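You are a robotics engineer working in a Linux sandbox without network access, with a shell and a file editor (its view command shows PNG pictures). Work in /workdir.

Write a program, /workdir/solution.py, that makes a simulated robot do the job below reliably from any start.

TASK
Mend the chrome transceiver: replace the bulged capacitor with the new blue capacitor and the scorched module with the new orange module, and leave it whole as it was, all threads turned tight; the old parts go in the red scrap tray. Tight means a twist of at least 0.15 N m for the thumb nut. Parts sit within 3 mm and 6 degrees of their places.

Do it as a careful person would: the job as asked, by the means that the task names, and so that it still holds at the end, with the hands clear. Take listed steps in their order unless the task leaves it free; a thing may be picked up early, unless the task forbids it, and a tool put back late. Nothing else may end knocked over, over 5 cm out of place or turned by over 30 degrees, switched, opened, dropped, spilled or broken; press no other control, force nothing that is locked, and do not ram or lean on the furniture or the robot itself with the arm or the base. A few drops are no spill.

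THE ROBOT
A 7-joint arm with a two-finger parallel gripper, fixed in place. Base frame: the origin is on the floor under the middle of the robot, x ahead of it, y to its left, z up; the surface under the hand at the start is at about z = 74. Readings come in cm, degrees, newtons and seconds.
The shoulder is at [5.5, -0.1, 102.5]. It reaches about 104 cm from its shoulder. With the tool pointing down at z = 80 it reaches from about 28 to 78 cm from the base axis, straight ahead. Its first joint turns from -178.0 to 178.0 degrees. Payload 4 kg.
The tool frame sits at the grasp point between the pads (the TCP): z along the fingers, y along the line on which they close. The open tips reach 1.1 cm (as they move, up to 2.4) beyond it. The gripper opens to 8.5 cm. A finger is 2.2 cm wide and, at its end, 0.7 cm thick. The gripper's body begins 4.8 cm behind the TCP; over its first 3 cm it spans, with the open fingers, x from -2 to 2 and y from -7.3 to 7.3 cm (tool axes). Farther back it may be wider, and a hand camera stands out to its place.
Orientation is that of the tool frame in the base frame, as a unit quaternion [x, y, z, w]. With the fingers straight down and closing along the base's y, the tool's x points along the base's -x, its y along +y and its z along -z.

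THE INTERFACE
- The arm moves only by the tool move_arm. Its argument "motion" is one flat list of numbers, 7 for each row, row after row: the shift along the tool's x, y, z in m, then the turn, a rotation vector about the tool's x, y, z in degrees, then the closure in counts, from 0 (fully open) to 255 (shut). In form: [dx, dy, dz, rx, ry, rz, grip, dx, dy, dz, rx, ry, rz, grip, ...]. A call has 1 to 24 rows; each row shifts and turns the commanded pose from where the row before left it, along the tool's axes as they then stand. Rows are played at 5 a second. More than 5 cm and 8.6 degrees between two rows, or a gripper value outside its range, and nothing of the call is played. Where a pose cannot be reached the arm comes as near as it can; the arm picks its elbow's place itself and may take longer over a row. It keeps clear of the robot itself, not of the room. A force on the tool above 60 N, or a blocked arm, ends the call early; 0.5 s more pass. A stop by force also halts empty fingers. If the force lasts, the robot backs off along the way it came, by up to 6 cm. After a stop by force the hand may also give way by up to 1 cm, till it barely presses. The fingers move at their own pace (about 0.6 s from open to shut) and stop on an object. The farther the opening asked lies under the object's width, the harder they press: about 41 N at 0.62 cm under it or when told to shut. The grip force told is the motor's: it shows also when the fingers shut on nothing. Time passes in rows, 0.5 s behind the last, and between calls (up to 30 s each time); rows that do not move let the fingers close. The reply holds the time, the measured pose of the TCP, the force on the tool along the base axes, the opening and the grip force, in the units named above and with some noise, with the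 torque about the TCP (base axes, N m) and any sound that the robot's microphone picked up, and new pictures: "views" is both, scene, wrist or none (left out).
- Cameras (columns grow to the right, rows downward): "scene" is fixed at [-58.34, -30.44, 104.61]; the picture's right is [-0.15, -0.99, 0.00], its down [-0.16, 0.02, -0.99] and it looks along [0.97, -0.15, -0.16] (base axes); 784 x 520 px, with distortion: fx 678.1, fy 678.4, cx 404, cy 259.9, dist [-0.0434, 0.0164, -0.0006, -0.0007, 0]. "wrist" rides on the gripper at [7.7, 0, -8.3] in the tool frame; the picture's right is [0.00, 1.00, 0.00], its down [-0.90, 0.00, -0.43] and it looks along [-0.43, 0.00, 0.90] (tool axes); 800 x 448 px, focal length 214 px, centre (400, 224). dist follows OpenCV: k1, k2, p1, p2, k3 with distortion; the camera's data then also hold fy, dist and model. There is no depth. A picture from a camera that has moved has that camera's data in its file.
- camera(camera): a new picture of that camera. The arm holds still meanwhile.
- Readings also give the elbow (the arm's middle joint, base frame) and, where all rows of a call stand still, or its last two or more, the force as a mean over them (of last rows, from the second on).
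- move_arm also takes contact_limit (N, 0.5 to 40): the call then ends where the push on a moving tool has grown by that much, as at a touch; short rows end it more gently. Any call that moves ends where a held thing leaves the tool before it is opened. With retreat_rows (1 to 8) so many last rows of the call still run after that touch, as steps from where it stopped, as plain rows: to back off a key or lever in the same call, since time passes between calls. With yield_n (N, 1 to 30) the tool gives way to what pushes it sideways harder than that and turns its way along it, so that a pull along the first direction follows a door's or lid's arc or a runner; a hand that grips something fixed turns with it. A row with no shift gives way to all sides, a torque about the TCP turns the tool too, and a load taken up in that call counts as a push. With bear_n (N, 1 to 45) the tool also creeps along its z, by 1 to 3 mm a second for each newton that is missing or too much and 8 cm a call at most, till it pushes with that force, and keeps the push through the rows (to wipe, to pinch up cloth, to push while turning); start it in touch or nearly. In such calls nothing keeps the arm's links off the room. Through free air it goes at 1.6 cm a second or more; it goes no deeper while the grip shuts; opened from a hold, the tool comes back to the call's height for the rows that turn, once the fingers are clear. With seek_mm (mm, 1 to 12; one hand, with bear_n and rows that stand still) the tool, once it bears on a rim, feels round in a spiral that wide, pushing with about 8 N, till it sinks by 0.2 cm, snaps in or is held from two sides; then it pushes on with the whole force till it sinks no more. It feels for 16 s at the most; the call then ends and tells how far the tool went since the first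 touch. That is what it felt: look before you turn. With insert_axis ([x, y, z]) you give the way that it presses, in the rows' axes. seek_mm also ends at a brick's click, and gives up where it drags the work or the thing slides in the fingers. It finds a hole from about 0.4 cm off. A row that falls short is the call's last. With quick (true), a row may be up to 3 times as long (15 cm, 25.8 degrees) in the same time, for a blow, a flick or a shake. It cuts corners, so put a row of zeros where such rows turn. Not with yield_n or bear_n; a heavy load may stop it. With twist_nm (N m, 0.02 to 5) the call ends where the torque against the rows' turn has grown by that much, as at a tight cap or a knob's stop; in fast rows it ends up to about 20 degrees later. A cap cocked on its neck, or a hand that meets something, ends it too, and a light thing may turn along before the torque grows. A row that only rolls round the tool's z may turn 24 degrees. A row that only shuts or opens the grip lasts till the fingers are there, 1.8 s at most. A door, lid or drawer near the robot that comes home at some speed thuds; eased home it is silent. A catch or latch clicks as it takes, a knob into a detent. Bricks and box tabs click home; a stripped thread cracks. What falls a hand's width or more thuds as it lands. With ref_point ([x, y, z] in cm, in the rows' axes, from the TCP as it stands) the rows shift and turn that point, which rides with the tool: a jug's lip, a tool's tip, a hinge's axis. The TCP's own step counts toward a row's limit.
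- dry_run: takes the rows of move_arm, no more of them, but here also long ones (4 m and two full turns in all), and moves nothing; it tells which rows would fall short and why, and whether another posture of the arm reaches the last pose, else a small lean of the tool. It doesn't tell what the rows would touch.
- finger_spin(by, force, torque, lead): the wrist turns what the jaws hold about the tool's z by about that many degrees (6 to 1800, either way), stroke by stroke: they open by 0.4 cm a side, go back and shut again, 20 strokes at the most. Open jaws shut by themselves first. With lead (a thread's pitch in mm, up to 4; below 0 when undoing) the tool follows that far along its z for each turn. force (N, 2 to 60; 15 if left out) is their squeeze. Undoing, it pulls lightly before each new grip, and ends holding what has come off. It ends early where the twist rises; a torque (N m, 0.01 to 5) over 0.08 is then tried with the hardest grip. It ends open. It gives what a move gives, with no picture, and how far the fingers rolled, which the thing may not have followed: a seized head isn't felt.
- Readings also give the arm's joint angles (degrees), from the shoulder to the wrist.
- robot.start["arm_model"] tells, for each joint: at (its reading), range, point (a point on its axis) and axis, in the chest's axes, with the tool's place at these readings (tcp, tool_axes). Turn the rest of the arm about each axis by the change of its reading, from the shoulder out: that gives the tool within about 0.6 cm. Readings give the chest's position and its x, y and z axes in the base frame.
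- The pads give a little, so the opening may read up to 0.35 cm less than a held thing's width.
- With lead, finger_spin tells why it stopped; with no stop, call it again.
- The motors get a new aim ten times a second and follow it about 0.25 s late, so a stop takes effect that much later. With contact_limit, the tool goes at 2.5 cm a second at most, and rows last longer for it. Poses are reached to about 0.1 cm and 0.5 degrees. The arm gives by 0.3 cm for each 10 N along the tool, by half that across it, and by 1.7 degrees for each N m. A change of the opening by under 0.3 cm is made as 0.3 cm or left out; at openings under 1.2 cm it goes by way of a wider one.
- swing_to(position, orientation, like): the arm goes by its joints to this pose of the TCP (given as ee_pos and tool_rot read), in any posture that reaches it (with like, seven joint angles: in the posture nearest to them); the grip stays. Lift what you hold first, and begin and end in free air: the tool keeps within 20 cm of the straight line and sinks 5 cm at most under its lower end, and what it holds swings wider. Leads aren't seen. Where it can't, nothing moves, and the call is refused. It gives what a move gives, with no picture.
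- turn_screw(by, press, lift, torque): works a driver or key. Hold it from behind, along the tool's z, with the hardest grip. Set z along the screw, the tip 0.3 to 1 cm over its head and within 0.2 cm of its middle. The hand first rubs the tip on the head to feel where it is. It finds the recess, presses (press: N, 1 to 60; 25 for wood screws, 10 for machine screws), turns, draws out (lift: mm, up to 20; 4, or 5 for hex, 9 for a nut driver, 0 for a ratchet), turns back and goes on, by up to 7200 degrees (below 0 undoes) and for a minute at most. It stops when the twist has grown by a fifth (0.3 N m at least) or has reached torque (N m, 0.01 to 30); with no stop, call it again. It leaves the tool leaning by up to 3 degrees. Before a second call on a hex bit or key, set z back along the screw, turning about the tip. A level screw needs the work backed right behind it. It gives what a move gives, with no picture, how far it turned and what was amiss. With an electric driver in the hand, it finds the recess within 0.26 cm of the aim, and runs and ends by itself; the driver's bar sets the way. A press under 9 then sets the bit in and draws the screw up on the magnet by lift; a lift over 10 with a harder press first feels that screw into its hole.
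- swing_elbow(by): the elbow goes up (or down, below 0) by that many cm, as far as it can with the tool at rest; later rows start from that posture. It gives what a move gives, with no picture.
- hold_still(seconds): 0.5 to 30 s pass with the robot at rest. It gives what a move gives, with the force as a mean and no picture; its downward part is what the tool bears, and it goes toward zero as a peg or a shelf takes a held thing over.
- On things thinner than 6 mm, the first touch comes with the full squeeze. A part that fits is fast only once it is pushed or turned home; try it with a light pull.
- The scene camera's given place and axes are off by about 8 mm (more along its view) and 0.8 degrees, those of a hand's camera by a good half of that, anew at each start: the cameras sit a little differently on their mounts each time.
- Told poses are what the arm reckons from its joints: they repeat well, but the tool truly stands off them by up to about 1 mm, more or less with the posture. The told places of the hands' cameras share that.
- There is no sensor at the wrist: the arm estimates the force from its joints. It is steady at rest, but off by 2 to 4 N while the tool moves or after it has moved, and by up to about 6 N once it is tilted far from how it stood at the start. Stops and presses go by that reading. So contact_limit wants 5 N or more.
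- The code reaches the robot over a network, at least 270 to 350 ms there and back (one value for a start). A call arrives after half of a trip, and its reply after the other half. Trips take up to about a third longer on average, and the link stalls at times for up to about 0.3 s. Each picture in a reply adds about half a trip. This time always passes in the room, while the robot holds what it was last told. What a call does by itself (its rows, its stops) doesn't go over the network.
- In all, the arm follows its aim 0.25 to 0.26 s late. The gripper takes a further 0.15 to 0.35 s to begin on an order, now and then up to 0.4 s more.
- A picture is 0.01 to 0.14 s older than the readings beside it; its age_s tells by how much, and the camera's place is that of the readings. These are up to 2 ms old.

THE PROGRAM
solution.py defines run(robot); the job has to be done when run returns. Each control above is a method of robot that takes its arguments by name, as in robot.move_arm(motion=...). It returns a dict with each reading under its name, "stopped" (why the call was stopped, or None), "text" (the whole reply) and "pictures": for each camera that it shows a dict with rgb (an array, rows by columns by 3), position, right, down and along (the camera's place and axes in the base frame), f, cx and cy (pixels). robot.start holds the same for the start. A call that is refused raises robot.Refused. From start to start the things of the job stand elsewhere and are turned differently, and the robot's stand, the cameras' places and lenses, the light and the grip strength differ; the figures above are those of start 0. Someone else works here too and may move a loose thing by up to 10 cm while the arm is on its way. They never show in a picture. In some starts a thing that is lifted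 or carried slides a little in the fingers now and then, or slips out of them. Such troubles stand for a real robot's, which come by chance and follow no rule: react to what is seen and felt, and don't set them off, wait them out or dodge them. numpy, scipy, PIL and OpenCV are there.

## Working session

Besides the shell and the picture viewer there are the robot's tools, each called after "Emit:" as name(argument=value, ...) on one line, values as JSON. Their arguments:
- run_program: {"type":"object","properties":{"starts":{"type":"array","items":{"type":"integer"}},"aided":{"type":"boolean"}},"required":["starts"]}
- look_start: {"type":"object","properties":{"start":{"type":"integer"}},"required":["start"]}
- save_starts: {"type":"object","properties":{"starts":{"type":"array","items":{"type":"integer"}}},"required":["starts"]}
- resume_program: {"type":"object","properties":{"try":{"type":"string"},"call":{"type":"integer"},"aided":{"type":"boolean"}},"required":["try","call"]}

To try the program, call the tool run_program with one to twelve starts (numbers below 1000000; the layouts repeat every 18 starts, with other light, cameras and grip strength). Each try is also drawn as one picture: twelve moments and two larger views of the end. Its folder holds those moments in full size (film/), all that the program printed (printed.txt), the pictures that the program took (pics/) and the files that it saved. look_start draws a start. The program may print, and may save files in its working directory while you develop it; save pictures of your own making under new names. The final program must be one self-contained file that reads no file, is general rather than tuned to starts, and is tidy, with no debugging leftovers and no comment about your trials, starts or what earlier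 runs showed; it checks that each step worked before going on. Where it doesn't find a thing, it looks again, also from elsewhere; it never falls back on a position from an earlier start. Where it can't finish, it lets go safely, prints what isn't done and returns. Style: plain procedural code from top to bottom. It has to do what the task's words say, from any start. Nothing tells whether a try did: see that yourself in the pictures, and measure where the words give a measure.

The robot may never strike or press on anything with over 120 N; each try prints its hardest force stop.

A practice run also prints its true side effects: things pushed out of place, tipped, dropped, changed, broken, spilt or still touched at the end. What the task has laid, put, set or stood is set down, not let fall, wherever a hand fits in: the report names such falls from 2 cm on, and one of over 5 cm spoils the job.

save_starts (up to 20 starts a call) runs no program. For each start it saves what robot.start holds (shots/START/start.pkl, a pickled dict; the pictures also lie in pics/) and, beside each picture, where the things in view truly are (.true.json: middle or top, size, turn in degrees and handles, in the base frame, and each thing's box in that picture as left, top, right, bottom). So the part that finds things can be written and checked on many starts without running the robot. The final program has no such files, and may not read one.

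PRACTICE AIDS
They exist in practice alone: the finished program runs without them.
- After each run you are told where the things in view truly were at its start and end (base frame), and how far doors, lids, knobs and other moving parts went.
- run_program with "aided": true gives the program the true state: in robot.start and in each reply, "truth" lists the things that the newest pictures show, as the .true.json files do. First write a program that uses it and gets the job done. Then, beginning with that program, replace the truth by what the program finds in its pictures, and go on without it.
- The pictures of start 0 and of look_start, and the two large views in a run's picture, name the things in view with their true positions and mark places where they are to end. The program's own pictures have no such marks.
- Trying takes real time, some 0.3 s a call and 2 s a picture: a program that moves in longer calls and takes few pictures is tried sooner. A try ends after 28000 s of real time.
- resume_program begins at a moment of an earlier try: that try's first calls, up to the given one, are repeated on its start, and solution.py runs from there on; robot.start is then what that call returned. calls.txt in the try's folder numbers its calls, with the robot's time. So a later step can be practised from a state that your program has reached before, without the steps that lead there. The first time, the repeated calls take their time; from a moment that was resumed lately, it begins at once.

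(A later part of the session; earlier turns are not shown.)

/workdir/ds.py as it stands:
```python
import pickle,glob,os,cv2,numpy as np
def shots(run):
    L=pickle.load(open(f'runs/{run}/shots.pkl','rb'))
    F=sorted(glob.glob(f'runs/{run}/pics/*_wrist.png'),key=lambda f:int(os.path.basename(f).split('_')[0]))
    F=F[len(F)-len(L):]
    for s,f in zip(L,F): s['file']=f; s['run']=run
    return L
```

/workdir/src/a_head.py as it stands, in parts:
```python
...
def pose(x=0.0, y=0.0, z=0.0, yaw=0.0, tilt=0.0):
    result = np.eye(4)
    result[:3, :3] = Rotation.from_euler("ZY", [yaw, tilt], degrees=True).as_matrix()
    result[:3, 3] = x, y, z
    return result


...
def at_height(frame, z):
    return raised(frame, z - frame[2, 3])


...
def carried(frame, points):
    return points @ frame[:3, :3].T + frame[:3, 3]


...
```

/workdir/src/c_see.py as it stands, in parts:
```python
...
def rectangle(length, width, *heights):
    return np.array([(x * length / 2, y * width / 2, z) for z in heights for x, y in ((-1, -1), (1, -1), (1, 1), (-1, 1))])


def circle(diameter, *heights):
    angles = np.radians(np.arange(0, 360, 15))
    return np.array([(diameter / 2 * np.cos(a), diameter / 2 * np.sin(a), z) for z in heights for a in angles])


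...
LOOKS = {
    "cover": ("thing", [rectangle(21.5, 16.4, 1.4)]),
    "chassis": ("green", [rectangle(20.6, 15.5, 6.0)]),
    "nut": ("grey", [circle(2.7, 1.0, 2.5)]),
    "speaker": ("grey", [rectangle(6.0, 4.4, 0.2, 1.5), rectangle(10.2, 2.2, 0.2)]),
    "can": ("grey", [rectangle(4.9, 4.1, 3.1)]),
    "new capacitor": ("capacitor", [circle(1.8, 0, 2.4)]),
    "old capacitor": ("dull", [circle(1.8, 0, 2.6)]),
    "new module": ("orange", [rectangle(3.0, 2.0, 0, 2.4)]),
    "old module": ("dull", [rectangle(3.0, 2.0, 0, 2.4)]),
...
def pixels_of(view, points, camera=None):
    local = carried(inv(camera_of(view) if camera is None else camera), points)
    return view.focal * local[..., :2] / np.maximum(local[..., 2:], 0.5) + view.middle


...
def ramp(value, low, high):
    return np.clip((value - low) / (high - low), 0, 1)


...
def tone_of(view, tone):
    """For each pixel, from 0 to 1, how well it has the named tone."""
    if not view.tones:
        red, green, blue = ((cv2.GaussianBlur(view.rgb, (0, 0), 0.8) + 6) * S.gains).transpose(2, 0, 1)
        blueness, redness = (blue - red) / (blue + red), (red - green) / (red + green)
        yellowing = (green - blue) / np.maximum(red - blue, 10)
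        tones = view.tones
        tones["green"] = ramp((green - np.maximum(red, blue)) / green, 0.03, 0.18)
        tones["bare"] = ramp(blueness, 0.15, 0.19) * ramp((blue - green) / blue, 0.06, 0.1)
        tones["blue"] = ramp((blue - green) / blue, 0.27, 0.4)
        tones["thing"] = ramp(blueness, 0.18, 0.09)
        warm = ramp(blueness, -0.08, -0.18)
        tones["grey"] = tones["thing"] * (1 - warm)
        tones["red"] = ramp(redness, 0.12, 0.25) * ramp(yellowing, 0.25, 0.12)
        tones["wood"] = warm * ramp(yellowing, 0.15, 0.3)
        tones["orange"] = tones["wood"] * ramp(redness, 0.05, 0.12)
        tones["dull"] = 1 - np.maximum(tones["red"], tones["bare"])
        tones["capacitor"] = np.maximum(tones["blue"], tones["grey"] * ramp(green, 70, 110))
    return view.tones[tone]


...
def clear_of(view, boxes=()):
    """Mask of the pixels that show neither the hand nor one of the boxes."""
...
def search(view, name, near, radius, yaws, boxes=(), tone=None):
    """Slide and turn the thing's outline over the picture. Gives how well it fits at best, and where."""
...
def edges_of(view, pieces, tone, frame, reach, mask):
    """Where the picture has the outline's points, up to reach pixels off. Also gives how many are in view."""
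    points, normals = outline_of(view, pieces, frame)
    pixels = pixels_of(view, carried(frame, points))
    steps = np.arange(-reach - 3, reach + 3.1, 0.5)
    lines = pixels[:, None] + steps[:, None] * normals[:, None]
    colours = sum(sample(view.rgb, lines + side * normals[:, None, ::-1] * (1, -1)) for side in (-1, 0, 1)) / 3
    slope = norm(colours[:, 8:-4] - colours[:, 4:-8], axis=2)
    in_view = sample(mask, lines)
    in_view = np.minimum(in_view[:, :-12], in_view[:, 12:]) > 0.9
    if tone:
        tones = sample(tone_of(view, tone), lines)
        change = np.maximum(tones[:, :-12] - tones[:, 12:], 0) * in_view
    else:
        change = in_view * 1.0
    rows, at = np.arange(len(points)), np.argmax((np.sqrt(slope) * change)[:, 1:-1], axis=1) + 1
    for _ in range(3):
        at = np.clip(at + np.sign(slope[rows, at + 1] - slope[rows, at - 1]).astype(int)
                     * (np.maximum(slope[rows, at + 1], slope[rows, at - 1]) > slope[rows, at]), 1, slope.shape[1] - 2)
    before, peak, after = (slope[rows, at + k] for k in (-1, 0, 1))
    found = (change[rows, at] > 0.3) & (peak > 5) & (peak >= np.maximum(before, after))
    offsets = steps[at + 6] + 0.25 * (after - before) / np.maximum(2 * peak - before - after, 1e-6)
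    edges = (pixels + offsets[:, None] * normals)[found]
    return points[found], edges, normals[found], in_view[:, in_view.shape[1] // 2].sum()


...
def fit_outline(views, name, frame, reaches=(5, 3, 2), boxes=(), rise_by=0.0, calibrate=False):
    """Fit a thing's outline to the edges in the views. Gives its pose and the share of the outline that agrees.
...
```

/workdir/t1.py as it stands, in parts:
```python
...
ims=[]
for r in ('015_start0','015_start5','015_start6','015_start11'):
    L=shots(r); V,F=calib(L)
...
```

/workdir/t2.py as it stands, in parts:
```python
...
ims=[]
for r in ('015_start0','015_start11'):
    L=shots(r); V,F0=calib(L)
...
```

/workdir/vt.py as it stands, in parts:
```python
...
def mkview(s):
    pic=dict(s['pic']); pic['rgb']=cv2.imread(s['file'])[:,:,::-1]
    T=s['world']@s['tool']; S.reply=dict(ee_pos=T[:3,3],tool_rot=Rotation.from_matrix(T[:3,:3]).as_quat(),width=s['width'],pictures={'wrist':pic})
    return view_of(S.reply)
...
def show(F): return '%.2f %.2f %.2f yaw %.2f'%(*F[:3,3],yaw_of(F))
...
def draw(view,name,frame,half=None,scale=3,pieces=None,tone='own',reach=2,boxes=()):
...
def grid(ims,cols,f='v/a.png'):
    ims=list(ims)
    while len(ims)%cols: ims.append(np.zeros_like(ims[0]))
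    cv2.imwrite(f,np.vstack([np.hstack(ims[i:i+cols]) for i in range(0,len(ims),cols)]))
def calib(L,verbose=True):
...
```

View /workdir/v/a.png

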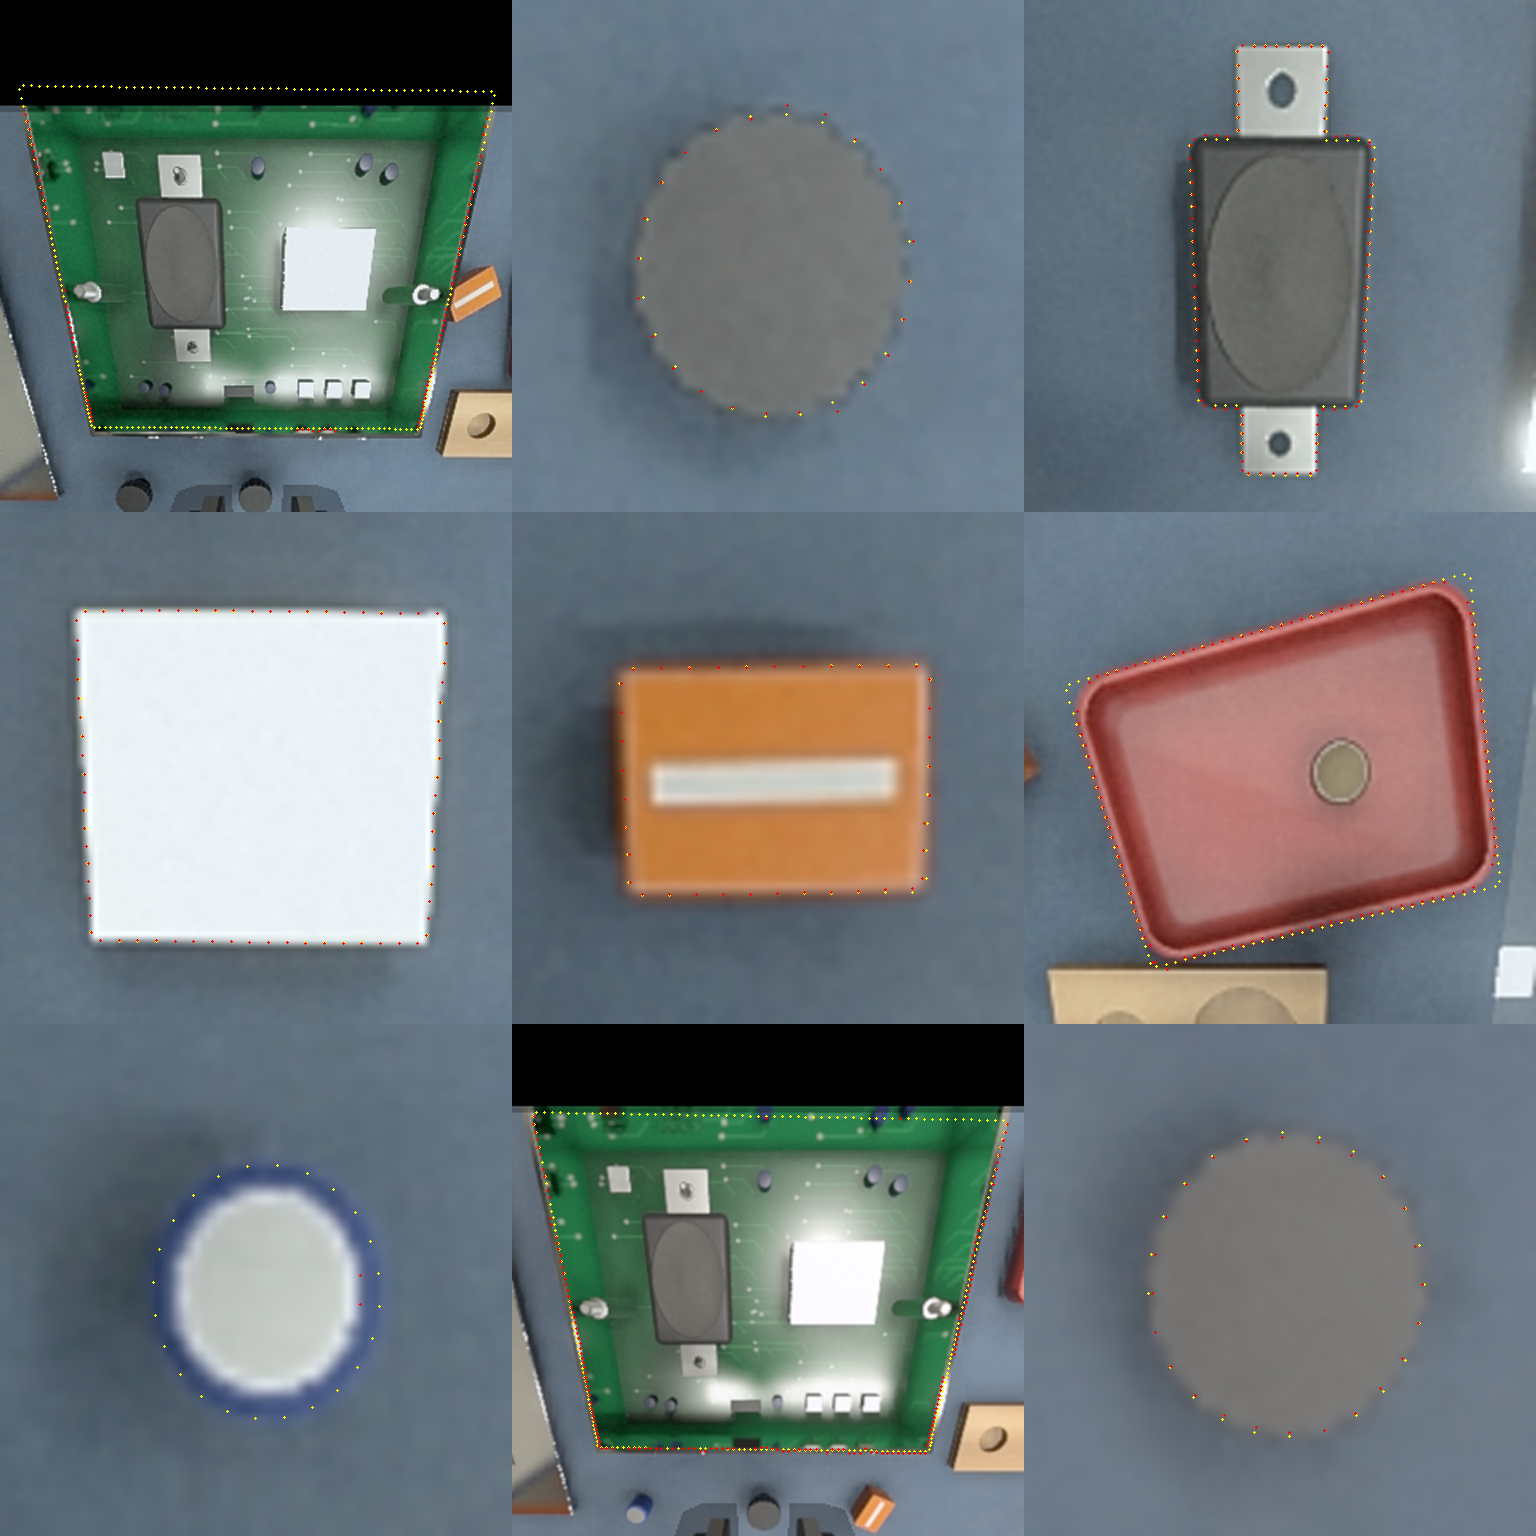

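```bash
cd /workdir; python - <<'E'
s=open('src/c_see.py').read()
s=s.replace('''    slope = norm(colours''','''    if tone == "green":
        colours = colours @ [[-1], [2], [-1]]
    slope = norm(colours''')
s=s.replace('''    "new capacitor": ("capacitor", [circle(1.8, 0, 2.4)]),
''','''    "new capacitor": ("grey", [circle(1.45, 2.4)]),
    "lying capacitor": ("blue", [circle(1.8, 0, 2.4)]),
''')
s=s.replace('''        tones["capacitor"] = np.maximum(tones["blue"], tones["grey"] * ramp(green, 70, 110))
''','')
open('src/c_see.py','w').write(s)
E
cat > t3.py <<'E'
from vt import *
from scipy.optimize import minimize
def scan(VV,name,F,mk,p0,tone):
    p=np.array(p0,float)
    for it in range(3):
        LOOKS[name]=(tone,mk(p)); F,q=fit_outline(VV,name,F,(4,3))
        M=[edges_of(v,mk(p),tone,F,3,clear_of(v)) for v in VV]
        def cost(x):
            sc=x[:3]/p; G=F@pose(x[3],x[4])
            return np.sum(np.log1p(np.concatenate([((pixels_of(v,carried(G,m[0]*sc))-m[1])*m[2]).sum(1) for v,m in zip(VV,M)])**2/0.3))
        r=minimize(cost,[*p,0,0],method='Powell'); p=r.x[:3]
    print(name,p,show(F),'q%.2f'%q); return F
ims=[]
for r in ('015_start0','015_start11','015_start6','015_start5'):
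    L=shots(r); V,F0=calib(L,False)
    O=[s for s in L if s['tag']=='chassis' and 'cover' not in s['seated']]
    H=[s for s in L if s['tag']=='hand' and s['name'] in('new capacitor','new module','can','speaker') and abs(s['tool'][1,3]-1.2)<0.5 and abs(s['tool'][0,3])<5]
    if H: scan([mkview(s) for s in O[:1]+H],'chassis',at_height(F0,74),lambda p:[rectangle(*p)],(20.6,15.6,6),'green'); print(show(F0))
    VV=V+[mkview(s) for s in L if s['tag'] in('locate','end')][:3]
    sc,F=search(V[-1],'block',pose(20,-9,74),5,range(-90,90,6)); print(sc)
    F=scan(VV,'block',F,lambda p:[rectangle(p[0],p[1],0,p[2])],(10.5,5,1.2),'wood')
    if r[-1]=='6':
        ims+=[draw(v,'block',F,scale=4) for v in VV[-4:]]
        sc,G=search(VV[-3],'lying capacitor',pose(21.6,-9.5,74.9,0,90),4,range(0,180,10)); print(sc,show(G))
        G,q=fit_outline(VV[-4:],'lying capacitor',G,rise_by=1); print(show(G@pose(z=1.2)),q); ims+=[draw(v,'lying capacitor',G,scale=4) for v in (VV[-3],VV[-1])]
grid(ims,3)
E
python t3.py
```

```text
chassis [20.36 15.76  5.96] 0.12 0.06 74.00 yaw -0.18 q0.75
0.10 0.09 78.80 yaw -0.27
0.8685996532440186
block [9.97 5.2  1.3 ] 20.09 -9.01 74.00 yaw -0.30 q0.75
0.890285313129425
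block [9.98 4.97 1.31] 20.02 -9.24 74.00 yaw -0.14 q0.65
0.7923557758331299
block [9.94 5.13 1.38] 20.11 -9.01 74.00 yaw -0.08 q0.76
0.5320429801940918 22.80 -9.90 74.90 yaw 160.00
21.65 -9.45 75.34 yaw 167.86 0.45689655172413796
0.8047550320625305
block [10.47  5.26  1.32] 19.83 -8.94 74.00 yaw -0.12 q0.59
```

View /workdir/v/a.png

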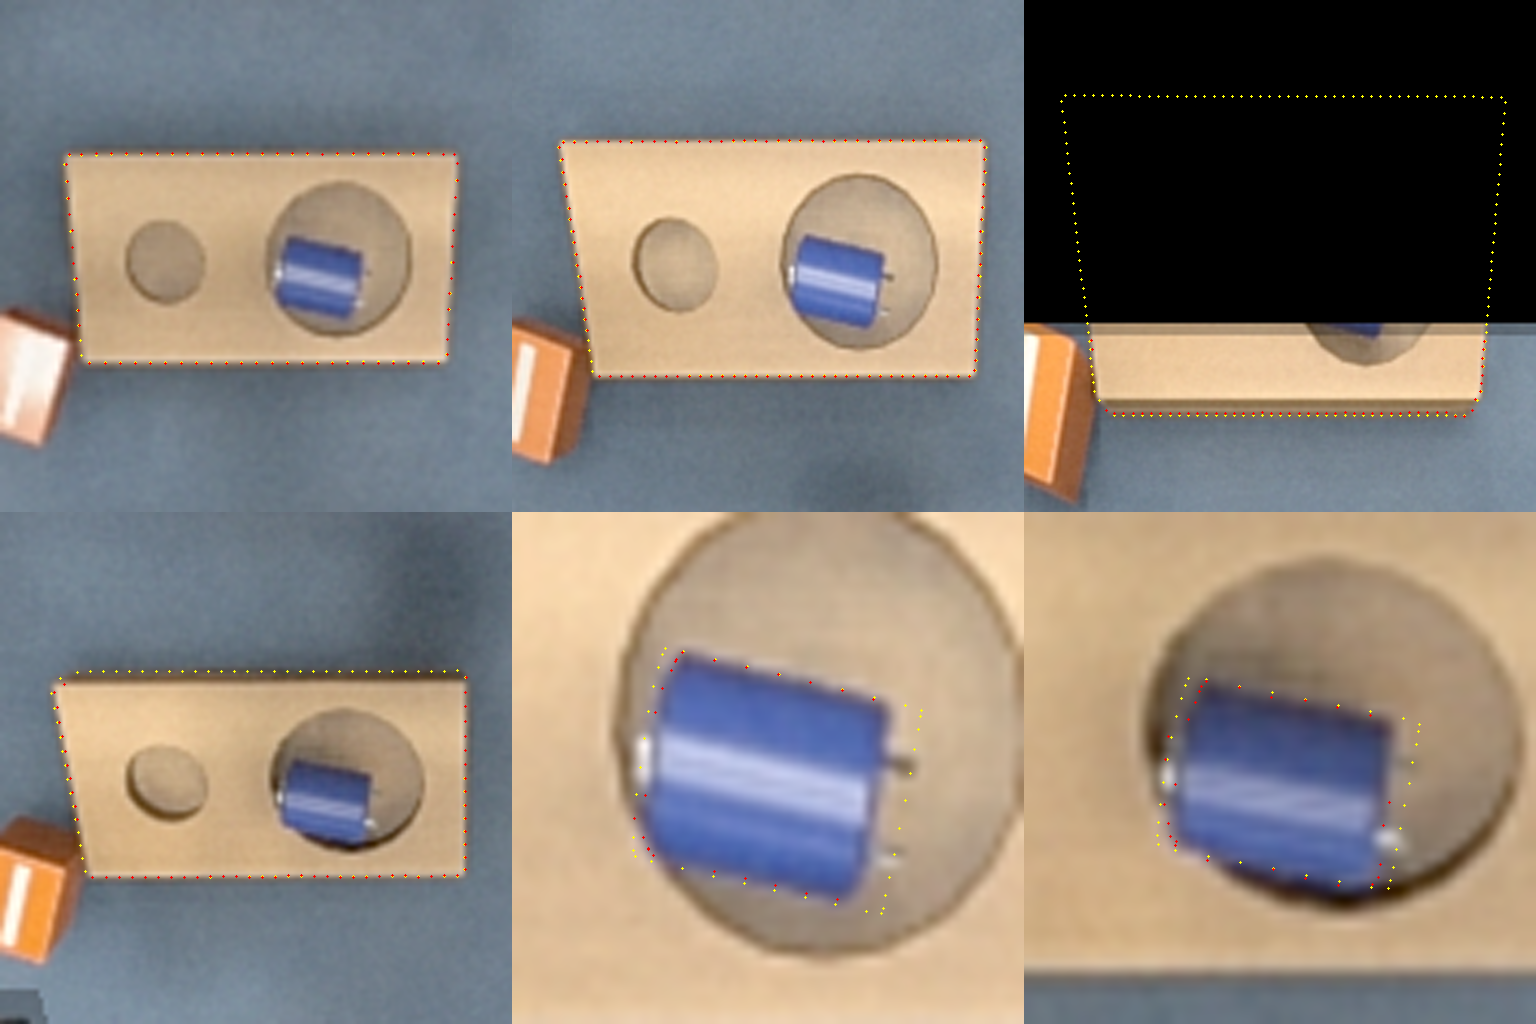

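```bash
cd /workdir; grep -v "views\|swing" runs/015_start6/log.txt | awk '/locate|!!|>>|in hand|contact_limit/{print; next} /w(1|2|0)\./{print}' | cut -c1-150 | head -40; grep -n "plug_in" -A22 runs/015_start0/log.txt | grep -v swing | cut -c1-230 | grep "bear\|contact_limit"; grep -n ">> insert" -A16 runs/015_start0/log.txt | grep "insert\|contact_limit" | cut -c1-150
```

```text
>> free_spot cover
>> stand_up new capacitor
   locate new capacitor 21.39 -10.65 75.40 yaw 78.0 tilt 90 moved 0.0
>> take_up new capacitor
   locate new capacitor 21.39 -10.65 75.40 yaw 78.0 tilt 90 moved 0.0
  33   76.1 move_  21.91  -8.33  77.94 y  78 l 28 w3.04 F[1 0 4] q3=1 {'contact_limit': 6} 
  34   77.5 move_  21.79  -8.22  77.93 y  78 l 28 w2.11 F[-1  1  3] q3=2  
  35   78.9 move_  21.88  -8.34  89.09 y  78 l 28 w2.11 F[ 0  0 -1] q3=2  
>> park new capacitor
>> free_spot new capacitor
   in hand new capacitor shift [-0.13 -0.06 -0.06] tilt 90 dyaw 0.0 w 2.11
  38   91.2 move_ -39.38  -2.11  77.92 y  60 l 62 w2.11 F[ 2 -1  2] q3=2  
  39   94.6 move_ -39.45  -2.14  76.27 y  60 l 62 w2.11 F[-1 -1  1] q3=2 {'contact_limit': 6} STOP
   locate new capacitor -38.57 -1.11 74.90 yaw 60.0 tilt 90 moved 1.2
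>> take_up new capacitor
   locate new capacitor -38.57 -1.11 74.90 yaw 60.0 tilt 90 moved 0.0
  63  136.5 move_ -38.05  -0.13  76.53 y  60 l  0 w3.07 F[1 1 0] q3=0 {'contact_limit': 6} 
  64  137.9 move_ -38.08  -0.13  76.61 y  60 l  0 w2.40 F[0 0 1] q3=0  
!! take_up the fingers did not get the new capacitor
!! stand_up the fingers did not get the new capacitor
>> stand_up new capacitor
   locate new capacitor -38.64 -1.04 74.90 yaw 60.0 tilt 90 moved 0.1
>> take_up new capacitor
   locate new capacitor -38.64 -1.04 74.90 yaw 60.0 tilt 90 moved 0.0
  88  176.8 move_ -37.96  -0.02  76.60 y  60 l  0 w3.01 F[0 1 0] q3=1 {'contact_limit': 6} 
  89  178.2 move_ -37.96  -0.04  76.60 y  60 l  0 w2.40 F[-1  2  0] q3=1  
!! take_up the fingers did not get the new capacitor
!! stand_up the fingers did not get the new capacitor
>> stand_up new capacitor
   locate new capacitor -38.64 -1.04 74.90 yaw 60.0 tilt 90 moved 0.0
>> take_up new capacitor
   locate new capacitor -38.64 -1.04 74.90 yaw 60.0 tilt 90 moved 0.0
 108  210.0 move_ -38.06   0.04  76.66 y  60 l  0 w3.01 F[1 1 1] q3=1 {'contact_limit': 6} 
 109  211.4 move_ -38.04   0.01  76.64 y  60 l  0 w2.40 F[1 1 0] q3=1  
!! take_up the fingers did not get the new capacitor
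!! stand_up the fingers did not get the new capacitor
>> stand_up new capacitor
   locate new capacitor -38.71 -1.11 74.90 yaw 60.0 tilt 90 moved 0.1
>> take_up new capacitor
   locate new capacitor -38.71 -1.11 74.90 yaw 60.0 tilt 90 moved 0.0
262- 208  834.2 move_  -4.06   1.30  79.19 y 180 l  0 w1.76 F[ 1 -1  3] q3=-1 {'contact_limit': 6} STOP
263- 209  837.1 move_  -3.89   1.22  78.70 y 180 l  0 w1.76 F[  0 -11  21] q3=-1 {'bear_n': 22}  heard: snap
338- 267  963.2 move_   3.90   1.21  79.18 y-180 l  0 w2.00 F[-1 -2  3] q3=-1 {'contact_limit': 6} STOP
339- 268  966.0 move_   3.90   1.18  78.52 y 180 l  0 w2.00 F[-3 -7 22] q3=-1 {'bear_n': 22}  heard: snap
353- 279  992.7 move_   7.01 -15.07  77.75 y  -0 l  0 w5.28 F[1 1 1] q3=2 {'contact_limit': 6} 
256:>> insert new capacitor
262- 208  834.2 move_  -4.06   1.30  79.19 y 180 l  0 w1.76 F[ 1 -1  3] q3=-1 {'contact_limit': 6} STOP
332:>> insert new module
338- 267  963.2 move_   3.90   1.21  79.18 y-180 l  0 w2.00 F[-1 -2  3] q3=-1 {'contact_limit': 6} STOP
356:>> insert can
362- 286 1006.9 move_   4.09   1.22  78.89 y  -0 l  0 w4.11 F[ 1 -2  1] q3=0 {'contact_limit': 6} STOP
379:>> insert speaker
390- 309 1049.2 move_  -3.96   1.22  80.33 y  90 l  0 w4.40 F[-1  1  2] q3=1 {'contact_limit': 6} STOP
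411:>> insert cover
417- 331 1088.5 move_   0.31   0.04  83.99 y-180 l  0 w1.41 F[-1 -1  0] q3=-1 {'contact_limit': 6} STOP
439:>> insert right nut
445- 354 1127.8 move_   8.88   0.01  84.34 y  90 l  0 w2.73 F[-2  0  2] q3=1 {'contact_limit': 6} STOP
447- 356 1130.9 move_   8.88  -0.03  84.30 y  90 l  0 w2.73 F[0 0 1] q3=1 {'contact_limit': 6} STOP
520:>> insert left nut
526- 426 1403.9 move_  -8.70   0.03  83.89 y  90 l  0 w2.64 F[-1  2  0] q3=0 {'contact_limit': 6} STOP
```

```bash
cd /workdir; ls; wc -l src/*; cat src/a_head.py src/b_arm.py
```

```text
dev.py
ds.py
lg.sh
lib.py
log.txt
mont.py
pics
plantest.py
runs
shots
solution.py
src
start0
t1.py
t2.py
t3.py
v
vt.py
  108 src/a_head.py
  127 src/b_arm.py
  232 src/c_see.py
   75 src/c_stub.py
  135 src/d_plan.py
  281 src/e_job.py
   32 src/z_tail.py
  990 total
"""Mend the chrome transceiver: open it, change the capacitor and the module, and close it again.

Lengths are in cm and angles in degrees. Poses are 4 x 4 matrices in the work frame, which is laid
on the transceiver once it is found: x to the right, y away from the robot, z up from the floor.
A thing's own frame sits in the middle of its foot, and the fingers close along its y.
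"""
from types import SimpleNamespace

import cv2
import numpy as np
from numpy.linalg import inv, norm
from scipy.spatial.transform import Rotation

BENCH = 74.0
CRUISE = 89.0
UPPER_ARM, FOREARM, WRIST_TO_TCP = 42.1, 31.4, 30.95
FULL_OPENING = 8.51

CHASSIS = (21.5, 16.4, 6.2)
OPEN_CHASSIS = (21.0, 16.0, 6.0)
KNOBS = 1.4
TRAY = (12.0, 8.5, 2.2)
TRAY_FLOOR = 0.4
BLOCK = (10.5, 5.0, 1.2)
BENCH_TINT = np.array([0.77, 1.0, 1.2])
MAP_CORNER, MAP_CELL, MAP_SHAPE = np.array([-50.0, -26.0]), 0.5, (90, 180)

# size: length, width, height; pinch: width between the pads; hold: height of the TCP over the foot;
# seat: x, y, height of the foot and turn in the chassis; lead_in: how far over the seat a miss ends.
PARTS = {
    "right nut": SimpleNamespace(size=(2.7, 2.7, 2.5), pinch=2.7, hold=3.2, seat=(8.8, 0, 6.2, 90), lead_in=1.2),
    "left nut": SimpleNamespace(size=(2.7, 2.7, 2.5), pinch=2.7, hold=3.2, seat=(-8.8, 0, 6.2, 90), lead_in=1.2),
    "cover": SimpleNamespace(size=(21.5, 16.4, 1.4), pinch=1.4, hold=5.1, seat=(0, 0, 4.8, 180), lead_in=1.4),
    "speaker": SimpleNamespace(size=(10.2, 4.4, 1.7), pinch=4.4, hold=2.6, seat=(-4.1, 1.23, 3.8, 90), lead_in=1.2),
    "can": SimpleNamespace(size=(4.9, 4.1, 3.1), pinch=4.1, hold=3.8, seat=(4.0, 1.23, 1.0, 180), lead_in=2.4),
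    "old capacitor": SimpleNamespace(size=(1.8, 1.8, 2.7), pinch=1.8, hold=3.8, seat=(-4.1, 1.23, 1.0, 180), lead_in=0.6),
    "new capacitor": SimpleNamespace(size=(1.8, 1.8, 2.4), pinch=1.8, hold=3.7, seat=(-4.1, 1.23, 1.0, 180), lead_in=0.6),
    "old module": SimpleNamespace(size=(3.0, 2.0, 2.4), pinch=2.0, hold=3.5, seat=(4.0, 1.23, 1.0, 180), lead_in=0.8),
    "new module": SimpleNamespace(size=(3.0, 2.0, 2.4), pinch=2.0, hold=3.5, seat=(4.0, 1.23, 1.0, 180), lead_in=0.8),
}
NUTS = ("right nut", "left nut")
HANDLE = (7.5, 1.4, 4.4)

S = SimpleNamespace()


class Mishap(Exception):
    """A step went wrong in a way that a fresh attempt may mend."""


class Stuck(Exception):
    """The job cannot be carried on."""


# ---------------------------------------------------------------- geometry

def pose(x=0.0, y=0.0, z=0.0, yaw=0.0, tilt=0.0):
    result = np.eye(4)
    result[:3, :3] = Rotation.from_euler("ZY", [yaw, tilt], degrees=True).as_matrix()
    result[:3, 3] = x, y, z
    return result


def hand_pose(x, y, z, yaw, tilt=0.0):
    """The tool pointing down, its camera on the side that yaw names; tilt swings the fingers that way."""
    return pose(x, y, z, yaw) @ np.diag([1.0, -1.0, -1.0, 1.0]) @ pose(tilt=tilt)


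def raised(frame, by):
    return pose(z=by) @ frame


def at_height(frame, z):
    return raised(frame, z - frame[2, 3])


def yaw_of(frame):
    return np.degrees(np.arctan2(-frame[0, 1], frame[1, 1]))


def lean_of(frame):
    return np.degrees(np.arccos(np.clip(abs(frame[2, 2]), 0, 1)))


def turn_between(first, second):
    return Rotation.from_matrix(first[:3, :3].T @ second[:3, :3]).as_rotvec(degrees=True)


def gap_between(first, second):
    return norm(first[:2, 3] - second[:2, 3])


def carried(frame, points):
    return points @ frame[:3, :3].T + frame[:3, 3]


def wrapped(angle):
    return (angle + 180) % 360 - 180


def is_round(name):
    return PARTS[name].size[0] == PARTS[name].size[1]


def seat_of(name):
    return S.chassis @ pose(*PARTS[name].seat)


# ---------------------------------------------------------------- the arm

def posture(goal):
    """Joint angles that reach goal with the elbow up, or None where that comes close to a limit."""
    goal = S.world @ goal
    wrist = goal[:3, 3] - WRIST_TO_TCP * goal[:3, 2] - S.shoulder
    span = norm(wrist)
    if not 29 < span < 71.3:
        return None
    heading = np.degrees(np.arctan2(wrist[1], wrist[0]))
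    elbow = np.arccos((span ** 2 - UPPER_ARM ** 2 - FOREARM ** 2) / (2 * UPPER_ARM * FOREARM))
    lift = np.arccos(wrist[2] / span) - np.arctan2(FOREARM * np.sin(elbow), UPPER_ARM + FOREARM * np.cos(elbow))
    lift, elbow = np.degrees([lift, elbow])
    rest = inv(pose(yaw=heading, tilt=lift + elbow)) @ goal @ pose(yaw=180)
    roll, bend, spin = Rotation.from_matrix(rest[:3, :3]).as_euler("ZYZ", degrees=True)
    if abs(roll) > 110 or not 12 < bend < 110 or abs(spin) > 150:
        return None
    return [heading, lift, 0.0, elbow, -roll, bend, -spin]


def tool():
    """The measured pose of the TCP."""
    result = pose(*S.reply["ee_pos"])
    result[:3, :3] = Rotation.from_quat(S.reply["tool_rot"]).as_matrix()
    return inv(S.world) @ result


def note(reply):
    """Keep a reply, and notice a part that has left the fingers."""
    S.reply = reply
    if S.held and reply["width"] < S.held_width - 0.6:
        name, S.held = S.held, None
        S.place[name] = at_height(tool() @ S.grasp, BENCH)
        S.aim = tool()
        raise Mishap(f"the {name} slipped out of the fingers")
    return reply


def play(rows, **options):
    return note(S.robot.move_arm(motion=[float(value) for row in rows for value in [*row, S.grip]], **options))


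def move(goal, step=4.5, **options):
    """Go to goal in a straight line. Tells whether the tool got there without a stop."""
    start = S.aim
    turn, shift = turn_between(start, goal), goal[:3, 3] - start[:3, 3]
    count = int(max(1, np.ceil(norm(shift) / step), np.ceil(norm(turn) / 8)))
    rows = []
    for index in range(count):
        axes = start[:3, :3] @ Rotation.from_rotvec(turn * index / count, degrees=True).as_matrix()
        rows.append([*(axes.T @ shift / count / 100), *(turn / count)])
    for first in range(0, count, 24):
        reply = play(rows[first:first + 24], **options)
        if "out of reach" in reply["text"]:
            S.aim = tool()
            raise Mishap("a place was out of reach")
        if reply["stopped"]:
            done = (tool()[:3, 3] - start[:3, 3]) @ shift / max(shift @ shift, 1e-9)
            S.aim = pose(*(shift * (done - 1))) @ goal
            if not options:
                S.aim = tool()
                raise Mishap("the arm met something on its way")
            return False
    S.aim = goal
    return True


def rest(**options):
    return play([[0] * 6] * 2, **options)


def settle():
    """Take out what is left between the aim and the measured place of the tool."""
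    goal = S.aim
    for _ in range(3):
        rest()
        if gap_between(tool(), goal) < 0.04:
            return
        S.aim = pose(*(tool()[:3, 3] - goal[:3, 3])) @ goal
        move(goal)


def rise(height=CRUISE):
    if S.aim[2, 3] < height - 0.01:
        move(at_height(S.aim, height))


def travel(goal):
    """Go up, and across to goal, which has to be in free air."""
    joints = posture(goal)
    if joints is None:
        raise Mishap("a place was out of reach")
    rise(min(CRUISE, goal[2, 3]))
    target = S.world @ goal
    note(S.robot.swing_to(position=target[:3, 3].tolist(), like=[float(angle) for angle in joints],
                          orientation=Rotation.from_matrix(target[:3, :3]).as_quat().tolist()))
    S.aim = goal
    if S.reply["stopped"] or norm(tool()[:3, 3] - goal[:3, 3]) > 1:
        S.aim = tool()
        raise Mishap("the arm met something on its way")


def lower(goal, expected, step=0.2):
    """Go down to goal or to a touch; a touch more than expected over goal is felt twice. Gives the height left."""
    before = None
    for _ in range(5):
        if move(goal, step=step, contact_limit=6):
            return 0.0
        left = tool()[2, 3] - goal[2, 3]
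        if left <= expected or (before is not None and abs(left - before) < 0.15):
            break
        before = left
        move(raised(S.aim, 0.5))
    return left


def open_to(width):
    S.held = None
    S.grip = int(round(np.clip(254 * (1 - width / FULL_OPENING), 0, 255)))
    play([[0] * 6])


def shut():
    S.grip = 255
    return play([[0] * 6])["width"]
```

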